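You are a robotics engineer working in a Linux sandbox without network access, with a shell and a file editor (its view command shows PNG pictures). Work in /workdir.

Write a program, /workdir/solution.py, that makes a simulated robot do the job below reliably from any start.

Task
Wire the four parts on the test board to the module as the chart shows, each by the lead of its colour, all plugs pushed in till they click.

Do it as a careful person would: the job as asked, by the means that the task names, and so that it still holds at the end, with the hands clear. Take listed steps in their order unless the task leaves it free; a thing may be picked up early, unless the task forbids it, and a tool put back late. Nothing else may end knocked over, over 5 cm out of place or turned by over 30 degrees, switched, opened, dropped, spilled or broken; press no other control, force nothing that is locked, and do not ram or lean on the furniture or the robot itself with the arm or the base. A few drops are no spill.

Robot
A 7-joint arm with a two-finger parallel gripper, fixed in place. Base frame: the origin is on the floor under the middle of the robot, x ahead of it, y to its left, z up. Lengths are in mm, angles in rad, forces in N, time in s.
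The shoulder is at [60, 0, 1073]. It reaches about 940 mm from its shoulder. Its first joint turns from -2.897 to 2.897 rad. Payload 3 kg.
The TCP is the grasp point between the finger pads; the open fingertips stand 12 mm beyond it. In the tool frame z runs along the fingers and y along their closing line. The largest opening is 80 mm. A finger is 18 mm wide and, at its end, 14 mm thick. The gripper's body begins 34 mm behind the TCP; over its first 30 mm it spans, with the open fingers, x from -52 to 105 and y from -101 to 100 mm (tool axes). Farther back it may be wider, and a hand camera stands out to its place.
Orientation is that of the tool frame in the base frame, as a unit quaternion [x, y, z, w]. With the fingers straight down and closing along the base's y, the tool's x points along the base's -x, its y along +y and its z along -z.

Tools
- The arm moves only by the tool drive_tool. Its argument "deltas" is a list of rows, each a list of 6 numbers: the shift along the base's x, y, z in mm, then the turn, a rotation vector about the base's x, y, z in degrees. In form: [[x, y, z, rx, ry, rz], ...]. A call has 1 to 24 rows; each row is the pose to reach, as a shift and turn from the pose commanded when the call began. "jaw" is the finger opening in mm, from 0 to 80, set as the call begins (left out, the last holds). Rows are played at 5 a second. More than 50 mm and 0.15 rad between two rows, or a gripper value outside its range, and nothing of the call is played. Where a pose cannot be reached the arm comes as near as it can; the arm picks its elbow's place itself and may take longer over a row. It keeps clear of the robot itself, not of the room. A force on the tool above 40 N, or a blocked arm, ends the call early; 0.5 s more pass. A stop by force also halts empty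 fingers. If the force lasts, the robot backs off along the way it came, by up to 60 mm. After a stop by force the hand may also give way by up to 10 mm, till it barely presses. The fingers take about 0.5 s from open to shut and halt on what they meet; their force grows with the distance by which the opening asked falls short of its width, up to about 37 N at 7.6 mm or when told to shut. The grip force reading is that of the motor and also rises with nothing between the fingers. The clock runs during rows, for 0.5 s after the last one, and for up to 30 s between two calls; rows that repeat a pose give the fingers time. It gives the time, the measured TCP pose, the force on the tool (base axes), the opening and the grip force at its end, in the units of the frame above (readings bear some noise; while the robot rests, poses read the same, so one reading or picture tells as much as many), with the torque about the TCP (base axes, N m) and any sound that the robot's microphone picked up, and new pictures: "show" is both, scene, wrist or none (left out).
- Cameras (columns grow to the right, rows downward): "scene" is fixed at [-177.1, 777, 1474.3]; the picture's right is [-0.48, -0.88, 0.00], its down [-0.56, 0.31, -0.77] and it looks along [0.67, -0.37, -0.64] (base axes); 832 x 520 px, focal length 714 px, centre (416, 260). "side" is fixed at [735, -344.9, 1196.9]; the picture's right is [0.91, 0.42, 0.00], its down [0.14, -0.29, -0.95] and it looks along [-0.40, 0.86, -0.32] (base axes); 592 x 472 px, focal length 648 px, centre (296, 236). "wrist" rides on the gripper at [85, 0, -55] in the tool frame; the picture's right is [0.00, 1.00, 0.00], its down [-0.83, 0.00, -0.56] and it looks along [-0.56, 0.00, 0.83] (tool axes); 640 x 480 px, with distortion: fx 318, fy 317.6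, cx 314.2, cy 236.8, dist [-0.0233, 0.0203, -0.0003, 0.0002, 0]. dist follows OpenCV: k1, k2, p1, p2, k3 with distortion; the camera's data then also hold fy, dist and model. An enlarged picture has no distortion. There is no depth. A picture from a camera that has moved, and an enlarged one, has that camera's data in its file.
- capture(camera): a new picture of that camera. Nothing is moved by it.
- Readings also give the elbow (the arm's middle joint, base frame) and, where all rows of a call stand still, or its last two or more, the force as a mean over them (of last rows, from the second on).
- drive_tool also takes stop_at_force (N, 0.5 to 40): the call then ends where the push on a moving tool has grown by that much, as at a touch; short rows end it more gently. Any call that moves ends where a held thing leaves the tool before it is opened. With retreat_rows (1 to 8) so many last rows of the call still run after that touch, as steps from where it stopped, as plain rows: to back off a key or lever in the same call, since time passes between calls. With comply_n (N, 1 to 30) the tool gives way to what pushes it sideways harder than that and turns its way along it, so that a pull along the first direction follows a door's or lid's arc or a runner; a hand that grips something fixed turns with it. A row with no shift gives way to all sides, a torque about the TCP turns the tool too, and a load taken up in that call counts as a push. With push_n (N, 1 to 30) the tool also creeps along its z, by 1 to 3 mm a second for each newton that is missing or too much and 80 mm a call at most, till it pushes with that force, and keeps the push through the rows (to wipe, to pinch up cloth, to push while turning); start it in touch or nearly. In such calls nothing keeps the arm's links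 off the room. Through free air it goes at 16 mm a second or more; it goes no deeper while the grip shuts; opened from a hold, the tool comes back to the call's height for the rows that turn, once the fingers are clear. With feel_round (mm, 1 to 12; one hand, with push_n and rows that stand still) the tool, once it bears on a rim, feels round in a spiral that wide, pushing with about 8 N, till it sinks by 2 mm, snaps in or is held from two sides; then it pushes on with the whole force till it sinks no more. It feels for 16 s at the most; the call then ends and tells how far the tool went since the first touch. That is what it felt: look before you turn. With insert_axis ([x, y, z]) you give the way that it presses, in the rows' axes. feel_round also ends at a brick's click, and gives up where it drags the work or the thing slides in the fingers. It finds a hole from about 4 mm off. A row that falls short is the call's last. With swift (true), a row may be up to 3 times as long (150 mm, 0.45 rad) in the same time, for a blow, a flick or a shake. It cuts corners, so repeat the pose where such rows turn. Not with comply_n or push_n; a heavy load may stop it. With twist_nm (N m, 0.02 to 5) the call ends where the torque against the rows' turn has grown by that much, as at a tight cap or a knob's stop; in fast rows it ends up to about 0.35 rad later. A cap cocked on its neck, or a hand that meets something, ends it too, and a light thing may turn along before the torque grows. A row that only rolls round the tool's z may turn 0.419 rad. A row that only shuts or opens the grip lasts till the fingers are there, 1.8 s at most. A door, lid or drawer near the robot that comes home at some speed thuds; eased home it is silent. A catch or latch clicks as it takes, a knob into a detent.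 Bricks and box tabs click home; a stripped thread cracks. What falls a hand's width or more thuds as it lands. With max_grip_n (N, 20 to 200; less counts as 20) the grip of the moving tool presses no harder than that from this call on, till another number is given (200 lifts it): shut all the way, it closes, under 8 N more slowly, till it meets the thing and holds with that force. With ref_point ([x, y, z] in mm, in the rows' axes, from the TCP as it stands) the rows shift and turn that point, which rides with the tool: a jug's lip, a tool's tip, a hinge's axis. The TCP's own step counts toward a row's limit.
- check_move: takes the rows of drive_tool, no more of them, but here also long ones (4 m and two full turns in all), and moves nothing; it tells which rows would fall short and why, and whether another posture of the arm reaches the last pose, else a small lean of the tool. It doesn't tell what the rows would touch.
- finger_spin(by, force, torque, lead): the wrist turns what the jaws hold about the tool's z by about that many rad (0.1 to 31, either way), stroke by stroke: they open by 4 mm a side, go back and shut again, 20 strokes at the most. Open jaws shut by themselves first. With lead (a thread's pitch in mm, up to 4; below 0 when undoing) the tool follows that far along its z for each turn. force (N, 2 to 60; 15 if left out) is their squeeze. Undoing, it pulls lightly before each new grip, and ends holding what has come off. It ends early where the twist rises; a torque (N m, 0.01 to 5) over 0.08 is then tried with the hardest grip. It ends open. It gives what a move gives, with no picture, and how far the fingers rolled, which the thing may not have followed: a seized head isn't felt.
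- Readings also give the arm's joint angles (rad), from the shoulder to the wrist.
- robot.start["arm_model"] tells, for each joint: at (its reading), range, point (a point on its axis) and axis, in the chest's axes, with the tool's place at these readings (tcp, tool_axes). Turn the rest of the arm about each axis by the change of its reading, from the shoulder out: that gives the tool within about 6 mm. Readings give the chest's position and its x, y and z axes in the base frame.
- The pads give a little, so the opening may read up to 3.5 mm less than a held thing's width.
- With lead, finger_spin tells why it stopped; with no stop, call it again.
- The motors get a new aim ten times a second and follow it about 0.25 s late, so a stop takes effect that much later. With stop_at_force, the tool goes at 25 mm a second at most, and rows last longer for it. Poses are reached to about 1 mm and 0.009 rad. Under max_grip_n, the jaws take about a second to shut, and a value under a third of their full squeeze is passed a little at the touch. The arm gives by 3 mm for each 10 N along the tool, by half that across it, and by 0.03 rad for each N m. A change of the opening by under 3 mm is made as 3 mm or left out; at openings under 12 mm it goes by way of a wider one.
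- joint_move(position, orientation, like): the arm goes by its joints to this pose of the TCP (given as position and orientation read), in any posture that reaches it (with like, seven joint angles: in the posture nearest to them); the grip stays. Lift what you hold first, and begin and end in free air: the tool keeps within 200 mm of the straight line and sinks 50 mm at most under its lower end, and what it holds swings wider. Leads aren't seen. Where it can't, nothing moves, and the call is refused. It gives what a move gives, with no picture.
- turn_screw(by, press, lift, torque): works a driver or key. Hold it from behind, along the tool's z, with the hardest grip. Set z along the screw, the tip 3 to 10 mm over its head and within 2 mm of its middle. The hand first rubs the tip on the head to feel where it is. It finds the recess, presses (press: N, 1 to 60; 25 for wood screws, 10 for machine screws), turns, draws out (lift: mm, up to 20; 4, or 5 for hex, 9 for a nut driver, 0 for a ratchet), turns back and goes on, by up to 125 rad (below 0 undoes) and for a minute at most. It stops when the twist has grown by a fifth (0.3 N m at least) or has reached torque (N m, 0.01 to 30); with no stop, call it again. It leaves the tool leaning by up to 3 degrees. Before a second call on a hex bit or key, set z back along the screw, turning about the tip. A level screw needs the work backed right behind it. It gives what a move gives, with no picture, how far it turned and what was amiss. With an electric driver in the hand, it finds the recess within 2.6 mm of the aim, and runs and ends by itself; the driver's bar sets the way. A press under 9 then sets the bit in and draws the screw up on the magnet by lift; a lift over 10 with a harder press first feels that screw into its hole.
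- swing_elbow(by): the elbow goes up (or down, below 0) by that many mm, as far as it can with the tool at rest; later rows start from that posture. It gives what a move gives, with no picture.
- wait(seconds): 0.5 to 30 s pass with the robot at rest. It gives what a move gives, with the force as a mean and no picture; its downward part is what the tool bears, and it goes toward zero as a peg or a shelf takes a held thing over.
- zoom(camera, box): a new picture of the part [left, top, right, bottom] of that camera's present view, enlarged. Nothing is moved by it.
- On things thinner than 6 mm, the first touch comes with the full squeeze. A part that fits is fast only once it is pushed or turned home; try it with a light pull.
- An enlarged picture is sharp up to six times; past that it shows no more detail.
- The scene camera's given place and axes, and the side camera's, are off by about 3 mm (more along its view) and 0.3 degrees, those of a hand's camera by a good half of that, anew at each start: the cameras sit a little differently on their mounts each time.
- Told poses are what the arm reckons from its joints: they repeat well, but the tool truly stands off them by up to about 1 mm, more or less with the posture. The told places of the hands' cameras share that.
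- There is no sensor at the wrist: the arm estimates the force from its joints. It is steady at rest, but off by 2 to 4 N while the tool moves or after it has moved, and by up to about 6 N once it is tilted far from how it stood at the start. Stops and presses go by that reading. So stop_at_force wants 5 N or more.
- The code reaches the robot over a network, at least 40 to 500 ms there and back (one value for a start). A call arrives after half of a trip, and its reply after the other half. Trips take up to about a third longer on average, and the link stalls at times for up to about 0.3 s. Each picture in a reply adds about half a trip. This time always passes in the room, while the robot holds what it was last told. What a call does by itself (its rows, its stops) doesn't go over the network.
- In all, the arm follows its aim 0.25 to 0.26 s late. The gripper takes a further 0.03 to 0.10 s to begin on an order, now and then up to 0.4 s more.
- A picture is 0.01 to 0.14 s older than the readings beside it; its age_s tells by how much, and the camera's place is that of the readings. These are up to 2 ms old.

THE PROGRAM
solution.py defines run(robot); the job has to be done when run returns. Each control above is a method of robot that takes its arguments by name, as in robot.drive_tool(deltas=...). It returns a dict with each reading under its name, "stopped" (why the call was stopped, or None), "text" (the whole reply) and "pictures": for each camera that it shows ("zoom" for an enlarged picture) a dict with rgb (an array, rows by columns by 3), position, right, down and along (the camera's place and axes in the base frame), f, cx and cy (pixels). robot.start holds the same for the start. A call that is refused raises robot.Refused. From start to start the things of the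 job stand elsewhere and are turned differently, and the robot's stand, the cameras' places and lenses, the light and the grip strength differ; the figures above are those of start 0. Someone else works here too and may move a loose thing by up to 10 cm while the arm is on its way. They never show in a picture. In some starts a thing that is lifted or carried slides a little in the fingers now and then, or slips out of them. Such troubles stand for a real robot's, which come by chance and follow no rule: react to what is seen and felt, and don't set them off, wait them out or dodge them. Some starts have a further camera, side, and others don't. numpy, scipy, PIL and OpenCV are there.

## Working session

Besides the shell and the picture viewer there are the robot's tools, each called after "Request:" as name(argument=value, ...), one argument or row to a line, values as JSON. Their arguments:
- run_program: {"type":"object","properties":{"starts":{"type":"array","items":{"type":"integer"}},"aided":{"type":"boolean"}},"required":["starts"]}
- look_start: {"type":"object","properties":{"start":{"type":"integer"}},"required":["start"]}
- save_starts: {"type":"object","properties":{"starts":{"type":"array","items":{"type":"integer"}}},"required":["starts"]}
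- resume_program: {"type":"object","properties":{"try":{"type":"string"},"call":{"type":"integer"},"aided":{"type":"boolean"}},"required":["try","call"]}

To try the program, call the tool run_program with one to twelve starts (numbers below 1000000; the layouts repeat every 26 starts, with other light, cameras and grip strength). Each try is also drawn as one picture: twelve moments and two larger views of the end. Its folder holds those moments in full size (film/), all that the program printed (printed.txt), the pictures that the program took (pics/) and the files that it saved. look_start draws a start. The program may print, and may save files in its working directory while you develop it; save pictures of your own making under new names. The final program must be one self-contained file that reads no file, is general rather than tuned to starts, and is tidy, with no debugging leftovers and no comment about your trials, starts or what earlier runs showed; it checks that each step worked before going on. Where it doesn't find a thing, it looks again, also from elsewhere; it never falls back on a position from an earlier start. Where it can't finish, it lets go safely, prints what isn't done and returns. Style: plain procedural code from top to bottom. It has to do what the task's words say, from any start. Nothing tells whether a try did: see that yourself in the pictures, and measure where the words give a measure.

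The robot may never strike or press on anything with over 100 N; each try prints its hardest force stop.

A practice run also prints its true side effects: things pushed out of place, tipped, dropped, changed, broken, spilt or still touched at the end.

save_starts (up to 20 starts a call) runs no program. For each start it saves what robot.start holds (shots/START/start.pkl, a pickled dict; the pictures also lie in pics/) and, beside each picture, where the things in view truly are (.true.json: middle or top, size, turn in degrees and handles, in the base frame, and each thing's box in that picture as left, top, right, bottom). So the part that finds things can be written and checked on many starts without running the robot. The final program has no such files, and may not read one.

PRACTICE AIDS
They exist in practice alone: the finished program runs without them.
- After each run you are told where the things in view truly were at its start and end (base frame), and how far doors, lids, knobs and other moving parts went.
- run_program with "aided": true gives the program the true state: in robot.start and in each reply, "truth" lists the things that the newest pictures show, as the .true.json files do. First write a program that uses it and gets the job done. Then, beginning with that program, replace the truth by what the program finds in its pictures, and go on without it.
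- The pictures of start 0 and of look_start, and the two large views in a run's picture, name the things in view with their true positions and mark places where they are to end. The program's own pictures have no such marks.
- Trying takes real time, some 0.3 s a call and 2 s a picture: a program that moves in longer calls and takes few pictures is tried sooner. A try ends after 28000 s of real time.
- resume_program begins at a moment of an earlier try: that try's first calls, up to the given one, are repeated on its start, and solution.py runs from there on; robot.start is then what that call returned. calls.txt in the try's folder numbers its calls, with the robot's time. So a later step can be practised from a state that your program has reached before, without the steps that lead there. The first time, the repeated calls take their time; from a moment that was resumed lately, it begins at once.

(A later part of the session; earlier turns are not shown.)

```bash
cd /workdir && wc -l src/* solution.py && cat src/10_head.py src/20_motion.py src/30_board.py
```

```text
   188 src/10_head.py
   135 src/20_motion.py
   170 src/30_board.py
    79 src/40_chart.py
   240 src/50_plugs.py
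   168 src/60_grip.py
    66 src/70_insert.py
    90 src/80_main.py
    29 src/99_dev.py
  1174 solution.py
  2339 total
"""Wire the four parts on the test board to the module, as the chart shows.

The program locates the board and its sockets and reads the chart. Then, plug by
plug, it looks, grips, measures how the plug sits in the fingers, and pushes it
home till it clicks. At the end it inspects every socket.

Poses are [x, y, z, yaw, pitch, roll] in mm and degrees. Once the board is found
they are given in its frame: x into the sockets, y to the left along them, z up
from the table top. The x of the hand and of a plug is the way the nose points.
"""
import itertools
from collections import Counter
from types import SimpleNamespace

import cv2
import numpy as np
from scipy.optimize import least_squares
from scipy.spatial.transform import Rotation

HUES = {"red": (0, 15), "green": (132, 38), "blue": (222, 24), "yellow": (52, 11.5)}  # middle, spread
COLOURS = tuple(HUES)

# The board: sockets of the module (A to D) and of the parts, along y.
PORT_Y = (63.0, 21.0, -21.0, -63.0)
PART_Y = (255.0, 155.0, -155.0, -255.0)
SOCKET_Z = 42.0
SOCKET_HALF = (6.12, 3.49)
BOARD_FRONT, BOARD_HALF, BOARD_TOP = -42.0, 300.0, 15.0
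MODULE_TOP = 69.0
BENCH_HEIGHT = 740.0  # where the search for the board begins

# A plug, from the middle of its body.
BODY_HALF = np.array([13.0, 8.0, 7.0])
NOSE_TIP = 22.0

# The hand.
FLIP = Rotation.from_quat([0, 1, 0, 0])  # from the hand's axes to the tool's
WRIST_MIDDLE = 45.0  # the middle of the yaws that the wrist reaches
PAD_CORNER = (-9.0, 9.45, -9.4)  # the rear, outer, lower corner of a black pad; y from its face
TRAVEL_HEIGHT, CARRY_HEIGHT = 105.0, 75.0

state = SimpleNamespace()


class Trouble(Exception):
    """A step did not work."""


# ---------------------------------------------------------------- geometry

def pose(x=0.0, y=0.0, z=0.0, yaw=0.0, pitch=0.0, roll=0.0):
    return np.array([x, y, z, yaw, pitch, roll], float)


def turn_of(p):
    return Rotation.from_euler("ZYX", p[3:], degrees=True)


def wrap(angle, middle=0.0):
    return (angle - middle + 180.0) % 360.0 - 180.0 + middle


def pose_from(position, turn, near_yaw):
    angles = turn.as_euler("ZYX", degrees=True)
    return pose(*position, wrap(angles[0], near_yaw), *angles[1:])


def place(frame, points):
    """Points given in a frame, as seen from outside it."""
    return np.asarray(points, float) @ turn_of(frame).as_matrix().T + frame[:3]


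def unplace(frame, points):
    return (np.asarray(points, float) - frame[:3]) @ turn_of(frame).as_matrix()


def compose(frame, p):
    return pose_from(place(frame, p[:3]), turn_of(frame) * turn_of(p), frame[3] + p[3])


def relative(frame, p):
    return pose_from(unplace(frame, p[:3]), turn_of(frame).inv() * turn_of(p), p[3] - frame[3])


def grid(*axes):
    return np.stack(np.meshgrid(*axes, indexing="ij"), -1).reshape(-1, len(axes)).astype(float)


def place_level(frames, points):
    """Points placed in each of many level frames [x, y, z, yaw]."""
    yaw = np.radians(frames[:, 3:4])
    x, y, z = points.T
    return frames[:, None, :3] + np.stack([np.cos(yaw) * x - np.sin(yaw) * y,
                                           np.sin(yaw) * x + np.cos(yaw) * y,
                                           z + 0 * yaw], -1)


def unit(v):
    return v / np.linalg.norm(v, axis=-1, keepdims=True)


# ---------------------------------------------------------------- cameras

def make_view(picture, gains=(1.0, 1.0, 1.0)):
    u, _, vt = np.linalg.svd(np.array([picture[k] for k in ("right", "down", "along")], float))
    return SimpleNamespace(
        image=np.asarray(picture["rgb"], np.float32) * np.float32(gains),
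        axes=u @ vt, eye=np.array(picture["position"], float),
        focal=np.array([picture["f"], picture.get("fy", picture["f"])], float),
        centre=np.array([picture["cx"], picture["cy"]], float) - 0.5,
        dist=np.array(picture.get("dist", np.zeros(5)), float), maps={})


def eye_of(view):
    return unplace(state.frame, view.eye)


def pixels_of(view, points):
    q = (points - view.eye) @ view.axes.T
    xy = q[..., :2] / np.maximum(q[..., 2:], 1.0)
    r2 = np.minimum((xy ** 2).sum(-1, keepdims=True), 2.5)
    return view.centre + view.focal * xy * (1 + view.dist[0] * r2 + view.dist[1] * r2 ** 2)


def project(view, points):
    """The pixels of points that are given in the board's frame."""
    return pixels_of(view, place(state.frame, points))


def in_picture(view, pixels, margin=2):
    size = np.array(view.image.shape[1::-1])
    return ((pixels >= margin) & (pixels < size - margin)).all(-1)


def sample(image, pixels, outside=0.0):
    """The image's values at an array of pixels."""
    flat = np.asarray(pixels, np.float32).reshape(-1, 2)
    padded = np.pad(flat, ((0, -len(flat) % 256), (0, 0))).reshape(-1, 256, 2)
    values = cv2.remap(image, padded, None, cv2.INTER_LINEAR, borderValue=(outside,) * 3)
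    return values.reshape(-1, *image.shape[2:])[:len(flat)].reshape(*pixels.shape[:-1], *image.shape[2:])


def plane_points(xs, ys, zs):
    """A grid of points in which one of the three is a single number, laid out as an image."""
    axes = [np.atleast_1d(a) for a in (xs, ys, zs)]
    return grid(*axes).reshape(*(len(a) for a in axes if len(a) > 1), 3)


def brightness(view):
    if "bright" not in view.maps:
        view.maps["bright"] = view.image.mean(2)
    return view.maps["bright"]


def colour_strength(image, colour):
    """How much of a lead's colour each pixel holds, in grey levels."""
    r, g, b = np.moveaxis(image, -1, 0)
    return {"red": r - (g + b) / 2, "green": g - (r + b) / 2,
            "blue": b - (r + g) / 2, "yellow": (r + g) / 2 - b}[colour]


def colour_map(view, colour):
    """From 0 to 1: whether a pixel shows a lead of this colour."""
    if colour not in view.maps:
        hsv = cv2.cvtColor(cv2.GaussianBlur(view.image, (0, 0), 0.7) + 3, cv2.COLOR_RGB2HSV)
        for name, (hue, spread) in HUES.items():
            in_hue = 0.5 + (spread - np.abs(wrap(hsv[..., 0] - hue))) / 5
            in_saturation = 0.5 + (hsv[..., 1] - 0.33) / 0.14
            view.maps[name] = np.clip(np.minimum(in_hue, in_saturation), 0, 1)
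    return view.maps[colour]


def any_lead(view, but=None):
    return np.max([colour_map(view, c) for c in COLOURS if c != but], 0)


def disc(size):
    return cv2.getStructuringElement(cv2.MORPH_ELLIPSE, (size, size))


def peak_at(profile):
    """Where a profile is highest, between its samples."""
    i = int(np.clip(np.argmax(profile), 1, len(profile) - 2))
    a, b, c = profile[i - 1:i + 2]
    return i + (np.clip((a - c) / (2 * (a - 2 * b + c)), -1, 1) if a + c < 2 * b else 0.0)



# ---------------------------------------------------------------- moving and looking

def in_board(p):
    """A pose of the hand, from the base's frame into the board's."""
    p = relative(state.frame, p)
    p[3] = wrap(p[3], WRIST_MIDDLE)
    return p


def hand_in_base():
    return pose_from(state.reply["position"], Rotation.from_quat(state.reply["orientation"]) * FLIP.inv(), 0.0)


def hand():
    """The pose of the hand as last read."""
    return in_board(hand_in_base())


def force():
    """The force on the hand, in the board's axes."""
    return turn_of(state.frame).inv().apply(state.reply["wrist_force"])


def gap():
    return state.reply["finger_gap"]


def rows_through(path):
    """Poses as rows of drive_tool, which count from the pose last commanded."""
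    rows = []
    for p in (compose(state.frame, p) for p in path):
        turn = (turn_of(p) * turn_of(state.aim).inv()).as_rotvec(degrees=True)
        rows.append([float(v) for v in (*(p[:3] - state.aim[:3]), *turn)])
    return rows


def play(path, **options):
    """One call of drive_tool; False if it was ended early."""
    state.reply = state.robot.drive_tool(deltas=rows_through(path), **options)
    state.clicked |= any(sound in str(state.reply.get("heard")) for sound in ("snap", "click"))
    miss = hand() - path[-1]
    free = np.linalg.norm(force()) < 5
    if state.reply["stopped"] or np.abs(miss).max() > (2.5 if free else 12):
        state.aim = hand_in_base()
    else:
        state.aim = compose(state.frame, path[-1] + 0.25 * miss * free)
    note("   play", len(path), options, "->", hand(), "F", force(), "gap", gap(), str(state.reply["stopped"])[:70], state.reply.get("heard"))
    return not state.reply["stopped"]


def drive(*targets, step=40.0, **options):
    """Move the hand through these poses; False if it was stopped."""
    path = [in_board(state.aim)]
    for target in targets:
        change = target - path[-1]
        count = int(max(np.linalg.norm(change[:3]) / step, np.linalg.norm(change[3:]) / 7.5)) + 1
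        path += list(np.linspace(path[-1], target, count + 1)[1:])
    path = path[1:] + path[-1:]
    return all(play(path[i:i + 21], **options) for i in range(0, len(path), 21))


def move(*targets, **options):
    """Move the hand through free air."""
    if not drive(*targets, **options):
        raise Trouble("the hand met something on its way")


def set_jaw(opening):
    play([in_board(state.aim)] * 3, jaw=float(opening))


def lifted(p, z):
    return pose(*p[:2], max(p[2], z), *p[3:])


def travel(target, **options):
    """Go to a pose over everything that stands on the board."""
    here = hand()
    way = [lifted(here, TRAVEL_HEIGHT)] if here[2] < TRAVEL_HEIGHT - 10 else []
    way += [lifted(target, TRAVEL_HEIGHT)] if target[2] < TRAVEL_HEIGHT - 10 else []
    move(*way, target, **options)


def reachable(*targets):
    way = np.linspace(hand(), targets[0], 4)[1:-1]
    reply = state.robot.check_move(deltas=rows_through([*way, *targets]))
    note("   check", {k: v for k, v in reply.items() if k not in ("text", "pictures", "truth")})
    return not reply.get("would fall short")


def mount_camera(picture):
    """Note how the hand camera is said to sit on the hand."""
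    state.lens, here = make_view(picture), hand_in_base()
    state.lens.eye, state.lens.axes = unplace(here, state.lens.eye), turn_of(here).inv().apply(state.lens.axes)


def hand_view(picture):
    """A view of the hand camera, with the pose that the hand had in it."""
    view = make_view(picture, state.gains)
    turn = Rotation.from_matrix(view.axes.T @ state.lens.axes)
    view.hand = pose_from(view.eye - turn.apply(state.lens.eye), turn, 0.0)
    view.eye += turn.apply(state.camera_shift)
    return view


def look(point=None, width=320):
    """A picture from the hand camera: the whole, or enlarged to so many pixels round a point."""
    if point is None:
        return hand_view(state.robot.capture(camera="wrist")["pictures"]["wrist"])
    size = np.array(state.lens.image.shape[1::-1])
    half = size * width / size[0] / 2
    middle = np.clip(pixels_of(state.lens, unplace(hand(), point)), half, size - half)
    box = [int(v) for v in (*(middle - half), *(middle + half))]
    return hand_view(state.robot.zoom(camera="wrist", box=box)["pictures"]["zoom"])


def calibrate_camera(views, opening):
    """Find from the open finger pads by how much the hand camera sits off its told place."""
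    span = np.arange(-5, 5, 0.05)
    back, tip, half = PAD_CORNER[0], PAD_CORNER[2], opening / 2 + PAD_CORNER[1]

    def edge(patches, sign):
        profile = sum(np.log(sample(brightness(v), pixels_of(state.lens, points)) + 10).mean(1)
                      for v in views for points in patches)
        return span[0] + 0.05 * peak_at(sign * np.convolve(np.gradient(profile), np.hanning(19), "same"))

    left, right = (edge([plane_points(back, side * (half + span), np.linspace(-5, 3, 16))], 1) for side in (1, -1))
    low = edge([plane_points(back, side * (half - np.linspace(4, 7, 12)), tip + span).swapaxes(0, 1)
                for side in (1, -1)], -1)
    seen = np.array([back, (left - right) / 2, tip + low])
    scale = 1 + (left + right) / 2 / half
    state.camera_shift = [back, 0, tip] - state.lens.eye - (seen - state.lens.eye) / scale
    note("camera shift", state.camera_shift, left, right, low)


# ---------------------------------------------------------------- the board

# Poses of the hand from which it sees the table before the board, and the chart behind it.
LOOKOUTS = [pose(-120, 0, 300, pitch=20), pose(-90, 200, 260, pitch=15), pose(-90, -200, 260, pitch=15),
            pose(-220, 0, 300, pitch=20), pose(-70, 0, 200, pitch=15)]
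CHART_SPOTS = [pose(-120, 0, 380, pitch=-30), pose(-80, 80, 330, pitch=-38), pose(-80, -80, 330, pitch=-38),
               pose(-180, 0, 420, pitch=-30)]


def board_match(view, frames):
    """How well the board fits the picture in each level frame: wood, dark module, pale parts."""
    parts = np.array(PART_Y)
    groups = [
        np.vstack([grid([-36, -6], np.linspace(-290, 290, 16), [BOARD_TOP]),
                   grid([-21], [-205, -100, -60, -20, 20, 60, 100, 205], [BOARD_TOP])]),
        np.vstack([grid([-56], np.linspace(-290, 290, 12), [0]), grid([-30, 10], [-320, 320], [0]),
                   grid([-22], np.r_[parts - 15, parts + 15], [BOARD_TOP])]),
        np.vstack([grid([0], [-78, -42, 0, 42, 78], [25, 55]), grid([25], [-78, -42, 0, 42, 78], [69])]),
        np.vstack([grid([12], parts, [58]), grid([-22], parts, [BOARD_TOP])])]
    if "wood" not in view.maps:
        logs = np.log(cv2.GaussianBlur(view.image, (0, 0), 1.2) + 6)
        r, g, b = np.moveaxis(logs, -1, 0)
        view.maps["wood"] = np.clip(np.min([(r - b) / 0.5, (r - g) / 0.15, (g - b) / 0.25], 0), 0, 1)
        view.maps["log"] = logs.mean(2)
    wood, plain, dark, pale = (project(view, place_level(frames, g)) for g in groups)
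    woody = [sample(view.maps["wood"], p).mean(1) for p in (wood, plain, dark)]
    light = [sample(view.maps["log"], p, float(view.maps["log"].mean())).mean(1) for p in (dark, pale)]
    return np.clip(woody[0] - woody[1] - woody[2] / 2, 0, 1) * np.clip(light[1] - light[0], 0, 1.2)


def refine_board(view, frame):
    for step in (8.0, 4.0, 2.0):
        span = np.arange(-3, 4) * step
        frames = frame + grid(span, span, [0], span / 5)
        scores = board_match(view, frames)
        frame = frames[np.argmax(scores)]
    return frame, scores.max()


def search_board(view):
    """The best place for the board within reach, with its sockets towards the robot."""
    spots = grid(np.arange(-600, 950, 14), np.arange(-950, 950, 14), [BENCH_HEIGHT])
    reach = np.hypot(spots[:, 0], spots[:, 1])
    spots = spots[(reach > 350) & (reach < 1000) & in_picture(view, project(view, spots))]
    if not len(spots):
        return None, 0.0
    bearing = np.degrees(np.arctan2(spots[:, 1], spots[:, 0]))
    best, best_score = None, -1.0
    for skew in range(-48, 49, 3):
        frames = np.c_[spots, bearing + skew]
        scores = board_match(view, frames)
        if scores.max() > best_score:
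            best, best_score = frames[np.argmax(scores)], scores.max()
    return refine_board(view, best)


def socket_map(view, y, reach):
    """For shifts (y, z) of a socket, the contrast at the weakest side of its dark opening."""
    step = 0.2
    half_y, half_z = (round(h / step) for h in SOCKET_HALF)
    n = round(reach / step)
    ys, zs = (np.arange(-n - h - 4, n + h + 5) * step for h in (half_y, half_z))
    face = np.log(sample(brightness(view), project(view, plane_points(0, y + ys, SOCKET_Z + zs))) + 8)
    upright, level = cv2.blur(face, (2 * half_z - 5, 2)), cv2.blur(face, (2, 2 * half_y - 5))

    def shifted(image, dy, dz):
        return image[half_y + 4 + dy:, half_z + 4 + dz:][:2 * n + 1, :2 * n + 1]

    sides = [shifted(upright, s * (half_y + 1), 0) - shifted(upright, s * (half_y - 4), 0) for s in (1, -1)]
    sides += [shifted(level, 0, s * (half_z + 1)) - shifted(level, 0, s * (half_z - 4)) for s in (1, -1)]
    return np.min(sides, 0), np.arange(-n, n + 1) * step


def socket_middle(view, y, z):
    """The middle of a socket's opening on the plane x = 0, from its four edges."""
    across = np.arange(-0.9, 0.91, 0.05)
    middle = np.array([0.0, y, z])
    for axis, other in ((1, 2), (2, 1)):
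        edges = []
        for side in (1, -1):
            points = np.tile(middle, (len(across), 15, 1))
            points[..., axis] += side * (SOCKET_HALF[axis - 1] + across[:, None])
            points[..., other] += np.linspace(-0.7, 0.7, 15) * SOCKET_HALF[other - 1]
            profile = sample(brightness(view), project(view, points)).mean(1)
            slope = np.convolve(np.gradient(profile), np.hanning(7), "same")
            edges.append(across[0] + 0.05 * peak_at(slope))
        middle[axis] += (edges[0] - edges[1]) / 2
    return middle


def see_sockets(view, ys, reach):
    """Where the picture shows these sockets, on the plane x = 0. None if one is missing."""
    maps = [socket_map(view, y, reach) for y in ys]
    shifts = maps[0][1]
    together = sum(cv2.dilate(np.clip(m, 0, 0.5), disc(41)) + 0.1 * m for m, _ in maps)
    i, j = np.unravel_index(np.argmax(together), together.shape)
    near = np.hypot(*np.meshgrid(shifts - shifts[i], shifts - shifts[j], indexing="ij")) < 8
    found = []
    for y, (contrast, _) in zip(ys, maps):
        i, j = np.unravel_index(np.argmax(np.where(near, contrast, -1)), contrast.shape)
        if contrast[i, j] < 0.08:
            return None
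        found.append(socket_middle(view, y + shifts[i], SOCKET_Z + shifts[j]))
    return found


def fit_board(sightings):
    """The level frame that puts the sockets where they were seen, and the worst miss."""
    def misses(change):
        frame = pose(*change)
        out = [change / 300]
        for view, y, pixel in sightings:
            point = place(frame, [0, y, SOCKET_Z])
            out.append((project(view, point) - pixel) * np.linalg.norm(point - eye_of(view)) / view.focal)
        return np.concatenate(out)

    fit = least_squares(misses, np.zeros(4))
    return compose(state.frame, pose(*fit.x)), np.abs(fit.fun).max()


def board_pictures():
    """Pictures that may show the board: the fixed cameras', then the hand camera's from all round."""
    for name, picture in state.robot.start["pictures"].items():
        if name != "wrist":
            yield make_view(picture)
    for bearing in (45, 0, 90, -45):
        state.frame = pose(yaw=bearing)
        move(pose(420, 0, BENCH_HEIGHT + 420), jaw=80.0)
        state.frame = pose()
        yield look()


def measure_sockets():
    """Look closely at all sockets and set the board's frame by them; False if they don't fit."""
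    sightings = []
    for ys in (PORT_Y, PART_Y[:2], PART_Y[2:]):
        for x, z in ((-15, TRAVEL_HEIGHT), (0, TRAVEL_HEIGHT + 30)):
            travel(pose(x, np.mean(ys), z), jaw=80.0)
            view = look([-10, np.mean(ys), 35], 400)
            seen = see_sockets(view, ys, 28)
            if seen is not None:
                new = [(view, y, project(view, point)) for y, point in zip(ys, seen)]
                frame, miss = fit_board(sightings + new)
                note("sockets", frame, miss)
                if miss < 1.5:
                    state.frame, sightings = frame, sightings + new
                    break
    return len(sightings) >= 6


def find_board():
    """Find the board, and on the way tune the hand camera's place and colours."""
    first = hand_view(state.robot.start["pictures"]["wrist"])
    views = [first] if gap() > 79 else []
    for picture in board_pictures():
        state.frame = pose()
        frame, score = search_board(picture)
        note("board", frame, score)
        if score < 0.3:
            continue
        state.frame, state.gains = pose(*frame), np.ones(3)
        for spot in (CHART_SPOTS[0], LOOKOUTS[0]):
            travel(spot, jaw=80.0)
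            views.append(look())
        calibrate_camera(views, gap())
        table = np.median(sample(views[-1].image, project(views[-1], grid(range(-250, -60, 10), range(-250, 250, 10), [0]))), 0)
        state.gains = table.mean() / table
        if measure_sockets():
            return
    raise Trouble("the test board was not found")
```

```bash
cd /workdir && cat src/40_chart.py src/50_plugs.py
```

```text
# ---------------------------------------------------------------- the chart

def bars_in(view, colour):
    """The ends, left and right, of the longest straight strokes of a colour."""
    own = cv2.morphologyEx(np.uint8(colour_map(view, colour) > 0.4), cv2.MORPH_CLOSE, np.ones((1, 9)))
    _, labels, stats, _ = cv2.connectedComponentsWithStats(own)
    left = project(view, [200, 10, 100]) - project(view, [200, 0, 100])
    bars = []
    for k in 1 + np.flatnonzero(stats[1:, cv2.CC_STAT_WIDTH] > 40):
        pixels = np.argwhere(labels == k)[:, ::-1]
        middle = pixels.mean(0)
        axes = np.linalg.eigh(np.cov(pixels.T))[1].T
        across, along = axes @ (pixels - middle).T
        if np.ptp(across) < 0.2 * np.ptp(along):
            ends = middle + np.outer([along.min() - 0.5, along.max() + 0.5], axes[1])
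            bars.append(ends[np.argsort(-ends @ left)])
    return sorted(bars, key=lambda ends: -np.linalg.norm(ends[1] - ends[0]))[:3]


def chart_rows(view):
    """The colours from the top row down, and the map from (way along a bar, row) to pixels."""
    layout = grid(range(4), [0, 1])[:, ::-1].copy()
    down = project(view, [200, 0, 90]) - project(view, [200, 0, 100])
    for bars in itertools.product(*(bars_in(view, colour) for colour in COLOURS)):
        order = np.argsort([ends.mean(0) @ down for ends in bars])
        ends = np.vstack([bars[i] for i in order])
        mapping = cv2.findHomography(layout, ends)[0]
        if mapping is not None and np.abs(cv2.perspectiveTransform(layout[None], mapping)[0] - ends).max() < 3:
            return [COLOURS[i] for i in order], mapping
    return None, None


def likeness(writing, patch):
    """How well a piece of writing is found in a larger patch, at about its size."""
    return max(cv2.matchTemplate(patch, cv2.resize(writing, None, fx=fx, fy=fy), cv2.TM_CCOEFF_NORMED).max()
               for fx, fy in grid(np.arange(0.8, 1.21, 0.025), np.arange(0.8, 1.21, 0.1)))


def pair_up(writings, patches):
    """For each writing, the patch that shows the same. None if that is not clear."""
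    scores = np.array([[likeness(writing, patch) for patch in patches] for writing in writings])
    partners, ranked = scores.argmax(1), np.sort(scores, 1)
    note("likeness", np.round(ranked[:, -1] * 100), np.round(ranked[:, -2] * 100), partners)
    clear = len(set(partners)) == len(writings) and (ranked[:, -1] > np.maximum(ranked[:, -2] + 0.06, 0.6)).all()
    return partners if clear else None


def chart_wiring(chart, board):
    """For each colour the y of its two sockets, by matching the chart's letters and words to the board's."""
    colours, mapping = chart_rows(chart)
    if colours is None:
        return None

    def on_chart(row, start, end, size):
        patch = grid(row + np.linspace(-0.27, 0.27, size[0]), np.linspace(start, end, size[1]))[:, ::-1]
        return sample(brightness(chart), cv2.perspectiveTransform(patch.reshape(*size, 2).copy(), mapping))

    def on_board(x, y, z, half_width):
        points = plane_points(x - np.arange(-17, 17, 0.5), y - np.arange(-half_width, half_width, 0.5), z)
        return sample(brightness(board), project(board, points))

    ports = pair_up([on_chart(row, -0.21, -0.03, (30, 34)) for row in range(4)],
                    [on_board(17, y, MODULE_TOP, 20) for y in PORT_Y])
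    parts = pair_up([on_chart(row, 1.05, 1.57, (30, 112)) for row in range(4)],
                    [on_board(-21, y, BOARD_TOP, 42) for y in PART_Y])
    if ports is None or parts is None:
        return None
    return {colour: (PORT_Y[i], PART_Y[j]) for colour, i, j in zip(colours, ports, parts)}


def read_chart():
    for spot in CHART_SPOTS:
        travel(spot, jaw=80.0)
        chart = look()
        travel(LOOKOUTS[0])
        wiring = chart_wiring(chart, look())
        if wiring:
            return wiring
    raise Trouble("the chart could not be read")
# ---------------------------------------------------------------- seeing plugs

def body_corners():
    signs = grid([-1, 1], [-1, 1], [-1, 1])
    rounding = unit(grid([0, 1], [0, 1], [0, 1])[1:])
    return (signs[:, None] * (BODY_HALF + 1.2 * (rounding - 1))).reshape(-1, 3)


def ring(x, radius):
    angles = np.arange(8) * np.pi / 4
    return np.c_[np.full(8, x), radius * np.cos(angles), radius * np.sin(angles)]


BODY = body_corners()
NOSE = np.vstack([grid([13, NOSE_TIP - 2], [-5.5, 5.5], [-3.2, 3.2]), grid([NOSE_TIP], [-4.7, 4.7], [-2.4, 2.4])])
SLEEVE = np.vstack([ring(-13, 5.0), ring(-22, 3.8), ring(-32, 3.8)])


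def hull_of(pixels):
    return cv2.convexHull(pixels.astype(np.float32), returnPoints=False).ravel()


def covered(pixels, cover):
    """Which of the pixels lie within the convex outline of the pixels in cover."""
    corners = cover[hull_of(cover)]
    edges = np.roll(corners, -1, 0) - corners
    offsets = pixels[:, None] - corners
    return (edges[:, 0] * offsets[..., 1] - edges[:, 1] * offsets[..., 0] >= 0).all(1)


def outline(view, plug, shape):
    """Points along the outline of a convex piece of a plug, and their outward normals in the picture."""
    pixels = project(view, place(plug, shape))
    hull = hull_of(pixels)
    points, normals = [np.zeros((0, 3))], [np.zeros((0, 2))]
    for i, j in zip(hull, np.roll(hull, -1)):
        count = int(np.linalg.norm(shape[j] - shape[i]) / 0.8)
        if count >= 4:
            points.append(np.linspace(shape[i], shape[j], count + 2)[1:-1])
            normals.append(np.tile(unit(pixels[j] - pixels[i])[::-1] * [1, -1], (count, 1)))
    return np.vstack(points), np.vstack(normals)


def plug_edges(view, colour, plug, reach, hidden=None):
    """Pair a plug's expected outline with the edges that the picture shows within reach (mm) of it."""
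    scale = view.focal[0] / np.linalg.norm(plug[:3] - eye_of(view))
    body, nose, sleeve = (project(view, place(plug, s)) for s in (BODY, NOSE, SLEEVE))
    steps = np.arange(-round(2 * reach * scale) - 6, round(2 * reach * scale) + 7) / 2
    pieces = []
    for shape in (BODY, NOSE):
        points, normals = outline(view, plug, shape)
        pixels = project(view, place(plug, points))
        keep = in_picture(view, pixels, 6)
        if hidden is not None:
            keep &= ~hidden(points)
        if shape is BODY:
            keep &= ~covered(pixels, sleeve)
            if unplace(plug, eye_of(view))[0] > NOSE_TIP:
                keep &= ~covered(pixels, nose)
        else:
            keep &= ~covered(pixels, body) & (points[:, 0] > BODY_HALF[0] + 1)
        points, normals, pixels = points[keep], normals[keep], pixels[keep]
        if not len(points):
            continue
        along = np.array([-0.3, 0, 0.3])[:, None, None, None] * scale * (normals[:, None, ::-1] * [1, -1])
        scan = pixels[:, None] + steps[:, None] * normals[:, None] + along
        rgb = sample(view.image, scan).mean(0)
        own = sample(colour_map(view, colour), scan).mean(0)
        if shape is BODY:
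            signal = colour_strength(rgb, colour)
            edge = np.roll(own, 5, 1) - np.roll(own, -5, 1) > 0.5
        else:
            signal = rgb.mean(-1)
            inner, outer = np.roll(signal, 4, 1), np.roll(signal, -4, 1)
            edge = (inner > 1.05 * outer + 1) & (np.roll(own, 4, 1) < 0.3)
        slope = -cv2.Sobel(signal, cv2.CV_32F, 1, 0, ksize=1)
        slope = cv2.GaussianBlur(slope, (7, 1), 1.2)
        edge &= (slope >= np.roll(slope, 1, 1)) & (slope > np.roll(slope, -1, 1)) & (slope > 0)
        edge[:, :5] = edge[:, -5:] = False
        merit = np.where(edge, slope / (1 + (steps / (reach * scale)) ** 2), 0)
        offsets = np.array([steps[k - 1] + peak_at(s[k - 1:k + 2]) / 2 if k else np.nan
                            for s, k in zip(slope, merit.argmax(1))])
        pieces.append((points, normals / scale, pixels + offsets[:, None] * normals))
    return pieces


def fit_plug(views, colour, start, slack, frame=None, hidden=None):
    """Fit a plug's pose to its outline in the views, and give the share of the outline that agrees.

    The pose is sought in frame, and is drawn towards start by less the larger the slack is.
    """
    frame = pose() if frame is None else frame
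    found = start.copy()
    for reach in (4.0, 3.0, 2.0, 1.5, 1.1, 0.8):
        pairs = [(view, *piece) for view in views
                 for piece in plug_edges(view, colour, compose(frame, found), reach, hidden)]
        if not pairs:
            return found, 0.0

        def misses(p):
            return np.concatenate([((project(view, place(frame, place(p, points))) - seen) * normals).sum(1)
                                   for view, points, normals, seen in pairs])

        for _ in range(3):
            miss = misses(found)
            seen = np.isfinite(miss)
            slopes = np.array([misses(found + 0.01 * e) - miss for e in np.eye(6)]).T[seen] / 0.01
            weighted = slopes.T / (1 + (miss[seen] / (0.2 * reach)) ** 2) ** 2 / (0.4 * reach) ** 2
            found -= np.linalg.solve(weighted @ slopes + np.diag(slack ** -2.0),
                                     weighted @ miss[seen] + (found - start) / slack ** 2)
    return found, float(np.mean(np.abs(np.nan_to_num(misses(found), nan=9)) < 0.3))


def rest_height(points):
    """The height of what a plug would lie on at these points: the board or the table."""
    on_board = (points[..., 0] > BOARD_FRONT) & (np.abs(points[..., 1]) < BOARD_HALF)
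    return np.where(on_board, BOARD_TOP, 0.0)


def along_sight(view, point, z):
    """The point at height z that the view shows at the same pixel."""
    eye = eye_of(view)
    return eye + (point - eye) * (z - eye[2]) / (point[2] - eye[2])


def plug_blobs(view, colour, area):
    """Patches of a lead's colour that are too thick for its cord, as points at a lying plug's height."""
    xs, ys = np.arange(*area[:2], 1.0), np.arange(*area[2:], 1.0)
    pixels = project(view, plane_points(xs, ys, BODY_HALF[2]))
    own = np.uint8(sample(colour_map(view, colour), pixels) > 0.5)
    others = np.uint8(sample(any_lead(view, but=colour), pixels) > 0.3)
    own |= cv2.morphologyEx(own, cv2.MORPH_CLOSE, disc(9)) & cv2.dilate(others, disc(3))
    count, _, stats, middles = cv2.connectedComponentsWithStats(cv2.morphologyEx(own, cv2.MORPH_OPEN, disc(11)))
    return [np.array([xs[0] + middles[k, 1], ys[0] + middles[k, 0], BODY_HALF[2]])
            for k in range(1, count) if 110 < stats[k, cv2.CC_STAT_AREA] < 2500]


def rough_plug(view, colour, point):
    """The level pose near a point that looks most like a plug, and how much so (0 to 1)."""
    span = np.arange(-12, 13, 2.0)
    frames = np.r_[point, 0] + grid(span, span, [0], np.arange(-180, 180, 7.5))
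    own, others = colour_map(view, colour), any_lead(view, but=colour)

    def share(image, *points):
        return sample(image, project(view, place_level(frames, grid(*points)))).mean(1)

    body = share(np.maximum(own, 0.7 * others), [-9, -3, 3, 9], [-5.5, 0, 5.5], [-3, 3])
    sleeve = share(np.maximum(own, 0.5 * others), [-15, -18, -21, -24], [0], [0])
    beside = (share(own, [-8, 0, 8], [-14, 14], [0]) + share(own, [-20], [-10, 10], [0])) / 2
    nose = share(own, [18, 21], [-3, 3], [2])
    pale = share(brightness(view), [17, 20], [-2, 2], [3]) / (share(brightness(view), [17, 26], [-13, 13], [0]) + 1)
    scores = 0.5 * body + 0.3 * sleeve - 0.3 * beside - 0.3 * nose + 0.2 * np.clip((pale - 1) / 0.35, 0, 1)
    return pose(*frames[np.argmax(scores)]), float(scores.max())




def seated_pose(y, short=0.0):
    """The pose of a plug in the socket at y, or so many mm short of it."""
    return pose(-BODY_HALF[0] - short, y, SOCKET_Z)


def loose_plugs(view, colour):
    """The rough poses of the plugs of a colour that the view shows outside the sockets."""
    taken = [along_sight(view, seated_pose(y)[:3], BODY_HALF[2]) for y in state.seated]
    found = []
    for point in plug_blobs(view, colour, (-360, 130, -420, 420)):
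        on_fixture = point[0] > 18 and abs(point[1]) < BOARD_HALF + 20
        if not on_fixture and all(np.linalg.norm(point - other) > 18 for other in taken):
            found.append(rough_plug(view, colour, along_sight(view, point, BODY_HALF[2] + rest_height(point))))
    note("loose", colour, [(p[:4], round(score, 2)) for p, score in found])
    return [p for p, score in sorted(found, key=lambda f: -f[1]) if score > 0.62]


def thickness_map(view, colour, near):
    """How far (mm) each pixel lies within a lead of this colour, for things near a point."""
    scale = view.focal[0] / np.linalg.norm(near - eye_of(view))
    return cv2.distanceTransform(np.uint8(colour_map(view, colour) > 0.5), cv2.DIST_L2, 3) / np.float32(scale)


def close_fit(views, colour, guess):
    """The pose of the plug nearest to a guess, from two close views. None if none is seen."""
    top, rear = views
    x, y = guess[:2]
    blobs = plug_blobs(top, colour, (x - 55, x + 55, y - 55, y + 55))
    aim = along_sight(top, guess[:3], BODY_HALF[2])
    if not blobs:
        return None
    blob = min(blobs, key=lambda point: np.linalg.norm(point - aim))
    ray = np.array([along_sight(top, blob, z) for z in np.arange(BODY_HALF[2], 85, 1.5)])
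    inside = sample(thickness_map(rear, colour, guess[:3]), project(rear, ray))
    rough, _ = rough_plug(top, colour, ray[np.argmax(np.minimum(inside, 8) - 0.03 * ray[:, 2])])
    best, best_share = None, 0.55
    for yaw, pitch, roll in itertools.product((0, 180), (0, 25, -25, 50), (0, 90, 35, -35)):
        start = rough + pose(yaw=yaw, pitch=pitch, roll=roll)
        plug, share = fit_plug(views, colour, start, np.array([10, 10, 8, 30, 20, 20.0]))
        note("  fit", start, "->", plug, share)
        if share > best_share:
            best, best_share = plug, share
        if share > 0.78:
            break
    if best is not None:
        best[3], best[5] = wrap(best[3], WRIST_MIDDLE), (best[5] + 90) % 180 - 90
    return best


def inspect_plug(colour, guess, side):
    """Look at a plug from two near places. Gives its pose and the views."""
    views = []
    for offset in (pose(55, 55 * side, 100), pose(-3, 0, 60)):
        spot = compose(pose(*guess[:3], np.clip(wrap(guess[3], WRIST_MIDDLE), -115, 195)), offset)
        spot[3] = wrap(spot[3], WRIST_MIDDLE)
        while clearance(spot, 60) < 15:
            spot[2] += 5
        travel(spot, jaw=60.0)
        views.append(look(guess[:3], 300))
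    plug = close_fit(views, colour, guess)
    if plug is None:
        state.not_found.append(guess)
        raise Trouble(f"the {colour} plug is not where it was seen")
    return plug, views


def plug_in_hand(view, colour, expected):
    """The held plug's pose in the hand's frame, or None if it can't be made out."""
    here = in_board(view.hand)
    best, best_share = None, 0.6
    for x, z, pitch in itertools.product((0, 5, -5), (0, -4), (0, 20, -20)):
        start = expected + pose(x=x, z=z, pitch=pitch)

        def behind_pads(points):
            return (np.abs(points[:, 1]) > 6) & (np.abs(place(start, points)[:, 0] - 3) < 12)

        held, share = fit_plug([view], colour, start, np.array([4, 0.7, 4, 2, 12, 6.0]), here, behind_pads)
        note("  held", start, "->", held, share)
        if share > best_share:
            best, best_share = held, share + 0.05
        if share > 0.8:
            break
    return best
```

```bash
cd /workdir && cat src/60_grip.py src/70_insert.py
```

```text
# ---------------------------------------------------------------- gripping

# What the hand must keep clear of: x from, x to, y from, y to, top.
FIXTURES = [(-2000, 2000, -2000, 2000, 0), (BOARD_FRONT, 88, -BOARD_HALF, BOARD_HALF, BOARD_TOP),
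            (0, 73, -89, 89, MODULE_TOP), (40, 73, -89, 89, 80), (125, 400, -450, 450, 270),
            *(box for y in PART_Y for box in ((0, 25, y - 15, y + 15, 58), (25, 88, y - 25, y + 25, 70),
                                              (30, 60, y - 13, y + 13, 81)))]
HAND_BODY = np.vstack([grid(np.linspace(-32, 32, 5), np.linspace(-101, 101, 35), [34]),
                       grid([42, 52], [-20, -7, 7, 20], [34]), grid(np.linspace(-120, -60, 7), [-22, 0, 22], [42])])
FINGER_SECTION = np.array([(0, -12), (7, -12), (14, -12), (14, -3), (14, 6), (20, 14), (26, 22)], float)


def clearance(p, opening):
    """How far the hand in this pose stays from the table and the board; the body counts 2 mm less."""
    fingers = np.array([(x, side * (opening / 2 + y), z) for x in (-9, 9) for side in (1, -1) for y, z in FINGER_SECTION])
    boxes = np.array(FIXTURES + [(-35, 0, y - 8, y + 8, SOCKET_Z + 7) for y in state.seated], float).T

    def distance(points):
        x, y, z = place(p, points).T[..., None]
        return np.max([boxes[0] - x, x - boxes[1], boxes[2] - y, y - boxes[3], z - boxes[4]], 0).min()

    return min(distance(fingers), distance(HAND_BODY) - 2)


def hand_for(plug, held):
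    """The hand's pose that brings a held plug to a pose."""
    p = compose(plug, relative(held, pose()))
    p[3] = wrap(p[3], WRIST_MIDDLE)
    return p


def can_insert(held, y):
    return clearance(hand_for(seated_pose(y), held), 18) > 0.4


def cords_round(views, colour, plug):
    """Points near a plug at which both views show the core of a cord or of another plug."""
    span = np.arange(-36, 37, 1.5)
    points = grid(plug[0] + span, plug[1] + span, np.arange(2, plug[2] + 40, 1.5))
    local = unplace(plug, points)
    points = points[(np.abs(local[:, 1]) > BODY_HALF[1] + 1) & (points[:, 2] > rest_height(points))]
    filled = np.zeros(len(points), bool)
    for name in COLOURS:
        shown, possible = [], []
        for view in views:
            pixels = project(view, points)
            on_plug = np.any([covered(pixels, project(view, place(plug, s))) for s in (1.08 * BODY, SLEEVE)], 0)
            behind = on_plug & (points[:, 2] < plug[2] + BODY_HALF[2])
            shown.append((sample(thickness_map(view, name, plug[:3]), pixels) > 1.0) & ~(on_plug & (name == colour)))
            possible.append(shown[-1] | behind)
        filled |= np.all(possible, 0) & np.any(shown, 0)
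    return points[filled]


def grips_on(plug, along, yaw, pitch, roll, quarter):
    """Grips of one kind, from the deepest up: how far the hand rides above the plug, its pose, the opening, the hold."""
    upright = compose(plug, pose(roll=quarter))
    opening = 2 * BODY_HALF[2 if quarter else 1] + 6 + 0.15 * abs(roll)
    slanted = compose(upright, pose(along, 0, 0, yaw, pitch, roll))
    slanted[3] = wrap(slanted[3], WRIST_MIDDLE)
    highest = min(14.5, 16.5 - 0.14 * abs(roll))
    if clearance(compose(slanted, pose(z=highest)), opening) < 1:
        return
    for rise in np.arange(8, highest + 0.1, 0.8):
        grip = compose(slanted, pose(z=rise))
        if clearance(grip, opening) >= 1:
            squared = compose(pose(roll=quarter), compose(pose(along, 0, 0, yaw, pitch), pose(z=rise)))
            yield rise, grip, opening, relative(squared, pose())


def plan_grip(plug, cords, y):
    """The best way to take a plug for the socket at y: hand pose, opening and the plug's pose in the hand."""
    def awkwardness(along, yaw, pitch, roll, quarter):
        return 0.4 * abs(along + 3) + 0.3 * abs(pitch) + 0.2 * abs(roll) + 0.06 * (abs(yaw) + abs(quarter))

    kinds = itertools.product((-3, 0, 3, -6, -9, -12, 7, 11), (0, 180), (0, -15, 15, -30, 30, -45),
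                              (0, 7, -7, 11, -11, 14, -14, 17, -17, 21, -21, 27, -27), (0, -np.copysign(90, plug[5])))
    best, in_reach = (np.inf,), {}
    for kind in sorted(kinds, key=lambda kind: awkwardness(*kind)):
        if awkwardness(*kind) + 8 > best[0]:
            break
        for rise, grip, opening, held in grips_on(plug, *kind):
            x, across, z = unplace(grip, cords).T
            in_the_way = np.sum((np.abs(x) < 11.5) & (np.abs(across) < opening / 2 + 16) & (z > -14.5))
            cost = awkwardness(*kind) + rise + 6 * np.log1p(in_the_way / 4) + 12 * (not can_insert(held, y))
            cost += 8 * sum(np.linalg.norm(grip - other) < 5 for other in state.failed_grips)
            if cost < best[0]:
                turn = tuple(np.round(grip[3:] / 15))
                if turn not in in_reach:
                    in_reach[turn] = reachable(compose(grip, pose(z=30)), grip)
                if in_reach[turn]:
                    best = cost, grip, opening, held
                    note("    plan", cost, kind, rise, in_the_way)
    if len(best) == 1:
        raise Trouble("there is no way to grip the plug where it lies")
    return best[1:]


def holding(held):
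    """Whether the opening is that of a plug held this way."""
    return -1.7 < gap() - 2 * BODY_HALF[1 if abs(held[5]) < 45 else 2] < 0.4


def let_go():
    """Open the fingers a little and draw them out."""
    set_jaw(max(gap(), 2 * BODY_HALF[1]) + 9)
    move(compose(hand(), pose(z=40)), step=20)


def take(grip, opening, held):
    """Close the fingers on a plug."""
    state.failed_grips.append(grip)
    move(compose(grip, pose(z=28)), jaw=float(opening))
    drive(grip, step=4, stop_at_force=9)
    if np.linalg.norm(hand()[:3] - grip[:3]) > 2.8:
        move(compose(grip, pose(z=40)))
        raise Trouble("the fingers did not get down to the plug")
    set_jaw(0)
    if not holding(held):
        let_go()
        raise Trouble("the fingers did not close on the plug's sides")
    state.failed_grips.pop()


def carry(held, *targets):
    if not drive(*targets, step=25) or not holding(held):
        raise Trouble("the plug was lost or held back on the way")


def places_at_ease(mate, side):
    """Level poses for a plug that leave its cord in a plain U from the plug at its other end, and their strain."""
    bend = compose(pose(*mate[:2], BODY_HALF[2], mate[3]), pose(-132, 25 * side))
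    for opened in range(0, 131, 10):
        yield compose(compose(bend, pose(yaw=opened * side)), pose(132, 25 * side)), opened / 10


def rest_place(job, held):
    """A clear place to lay the held plug, where its cord won't twist it and it can be gripped well."""
    places = [(pose(min(job.plug[0], -125) - back, job.plug[1], BODY_HALF[2], np.clip(wrap(job.plug[3]), -90, 90)), 30)
              for back in (0, 30, 60)]
    if job.mate is not None:
        toward = seated_pose(job.y) if job.mate[2] > SOCKET_Z - 5 else job.plug
        side = np.copysign(1, unplace(job.mate, toward[:3])[1])
        places += list(places_at_ease(job.mate, side))
        places += [(p, strain + 15) for p, strain in places_at_ease(job.mate, -side)]
    others = any_lead(state.overview, but=job.colour)
    patch = grid(range(-24, 25, 2), range(-28, 29, 2), [-4])

    def cost(p, strain):
        usable = p[0] > -300 and abs(p[1]) < 330 and all(-115 < wrap(p[3] - yaw, WRIST_MIDDLE) < 195 for yaw in (0, held[3]))
        usable = usable and clearance(pose(*p[:2], 15, p[3] - held[3]), 26) > 1
        crowd = sample(others, project(state.overview, place(p, patch))).mean()
        repeats = sum(np.linalg.norm(p[:2] - other[:2]) < 40 for other in state.laid)
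        return strain + 200 * crowd + 12 * repeats + 1000 * (not usable)

    return min(places, key=lambda option: cost(*option))[0]


def lay_down(job, held):
    """Put the held plug on the table, to be taken anew."""
    spot = rest_place(job, held)
    state.laid.append(spot)
    lowest = min(place(held, np.vstack([BODY, NOSE]))[:, 2].min(), -12)
    spot = pose(*spot[:2], 2 - lowest, wrap(spot[3] - held[3], WRIST_MIDDLE))
    note("lay down at", spot)
    if drive(lifted(hand(), CARRY_HEIGHT), lifted(spot, CARRY_HEIGHT), spot + pose(z=10), step=25):
        drive(spot, step=3, stop_at_force=7)
    let_go()
# ---------------------------------------------------------------- plugging in

NOSE_LENGTH = NOSE_TIP - BODY_HALF[0]
STANDOFF = NOSE_LENGTH + 17
GIVE = 0.27  # mm by which the arm gives for each newton of the push
HARDEST_PUSH = 31.0


def sight(job, held):
    """From one picture of plug and socket: how the plug is held, and the pose it has when home."""
    view = look(place(hand(), place(held, [3, 0, 0])), 230)
    held = plug_in_hand(view, job.colour, held)
    if held is None:
        raise Trouble("the plug is not seen in the fingers")
    home = seated_pose(job.y)
    seen = see_sockets(view, [job.y], 3)
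    note("aim", held, "socket", None if seen is None else seen[0] - [0, job.y, SOCKET_Z])
    if seen is not None and np.abs(seen[0][1:] - home[1:3]).max() < 2.5:
        home[1:3] += 0.7 * (seen[0][1:] - home[1:3])
    return held, home


def push_home(end, held):
    """Push the held plug along x, step by step, till it clicks. At the pose end the hand has it home."""
    state.clicked = False
    rest = force()[0]
    target = end + pose(x=max(hand()[0] - end[0], -NOSE_LENGTH) + 4.5)
    for _ in range(8):
        stopped = not drive(target, step=1.5)
        push, short = rest - force()[0], end[0] - hand()[0]
        note("pushed: short", short, "push", push, "off", (hand() - end)[1:], "clicked", state.clicked)
        on_rim = push > 12 and short > NOSE_LENGTH - 1.8
        if state.clicked or stopped or on_rim or push > HARDEST_PUSH - 3 or short < -2 or not holding(held):
            break
        target[0] += min(4.0, (HARDEST_PUSH - push) * GIVE)
    drive(hand())
    return state.clicked


def plug_in(job, held):
    """Carry the held plug to its socket and push it in. False if it had to be laid down for a new grip."""
    before = hand_for(seated_pose(job.y, STANDOFF), held)
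    carry(held, lifted(before, CARRY_HEIGHT) - pose(x=12), before)
    for dy, dz in ((0, 0), (0, 0), (0, 0.7), (0, -0.7), (0.9, 0), (-0.9, 0)):
        held, home = sight(job, held)
        if not can_insert(held, job.y):
            break
        end = hand_for(home + pose(y=dy, z=dz), held)
        carry(held, end - pose(x=NOSE_LENGTH + 3.5))
        if push_home(end, held):
            let_go()
            return True
        drive(hand() - pose(x=12), step=4)
        carry(held, hand_for(seated_pose(job.y, STANDOFF), held))
    lay_down(job, held)
    return False


def check_sockets(wiring):
    """Look at every socket that should hold a plug, and strike off those that don't."""
    colours = {y: colour for colour, ys in wiring.items() for y in ys}
    for y in sorted(state.seated):
        travel(pose(-5, y, TRAVEL_HEIGHT), jaw=80.0)
        view = look(seated_pose(y)[:3], 200)
        plug, share = fit_plug([view], colours[y], seated_pose(y), np.array([4, 1, 0.3, 2, 1, 2.0]))
        note("socket", y, plug - seated_pose(y), share)
```

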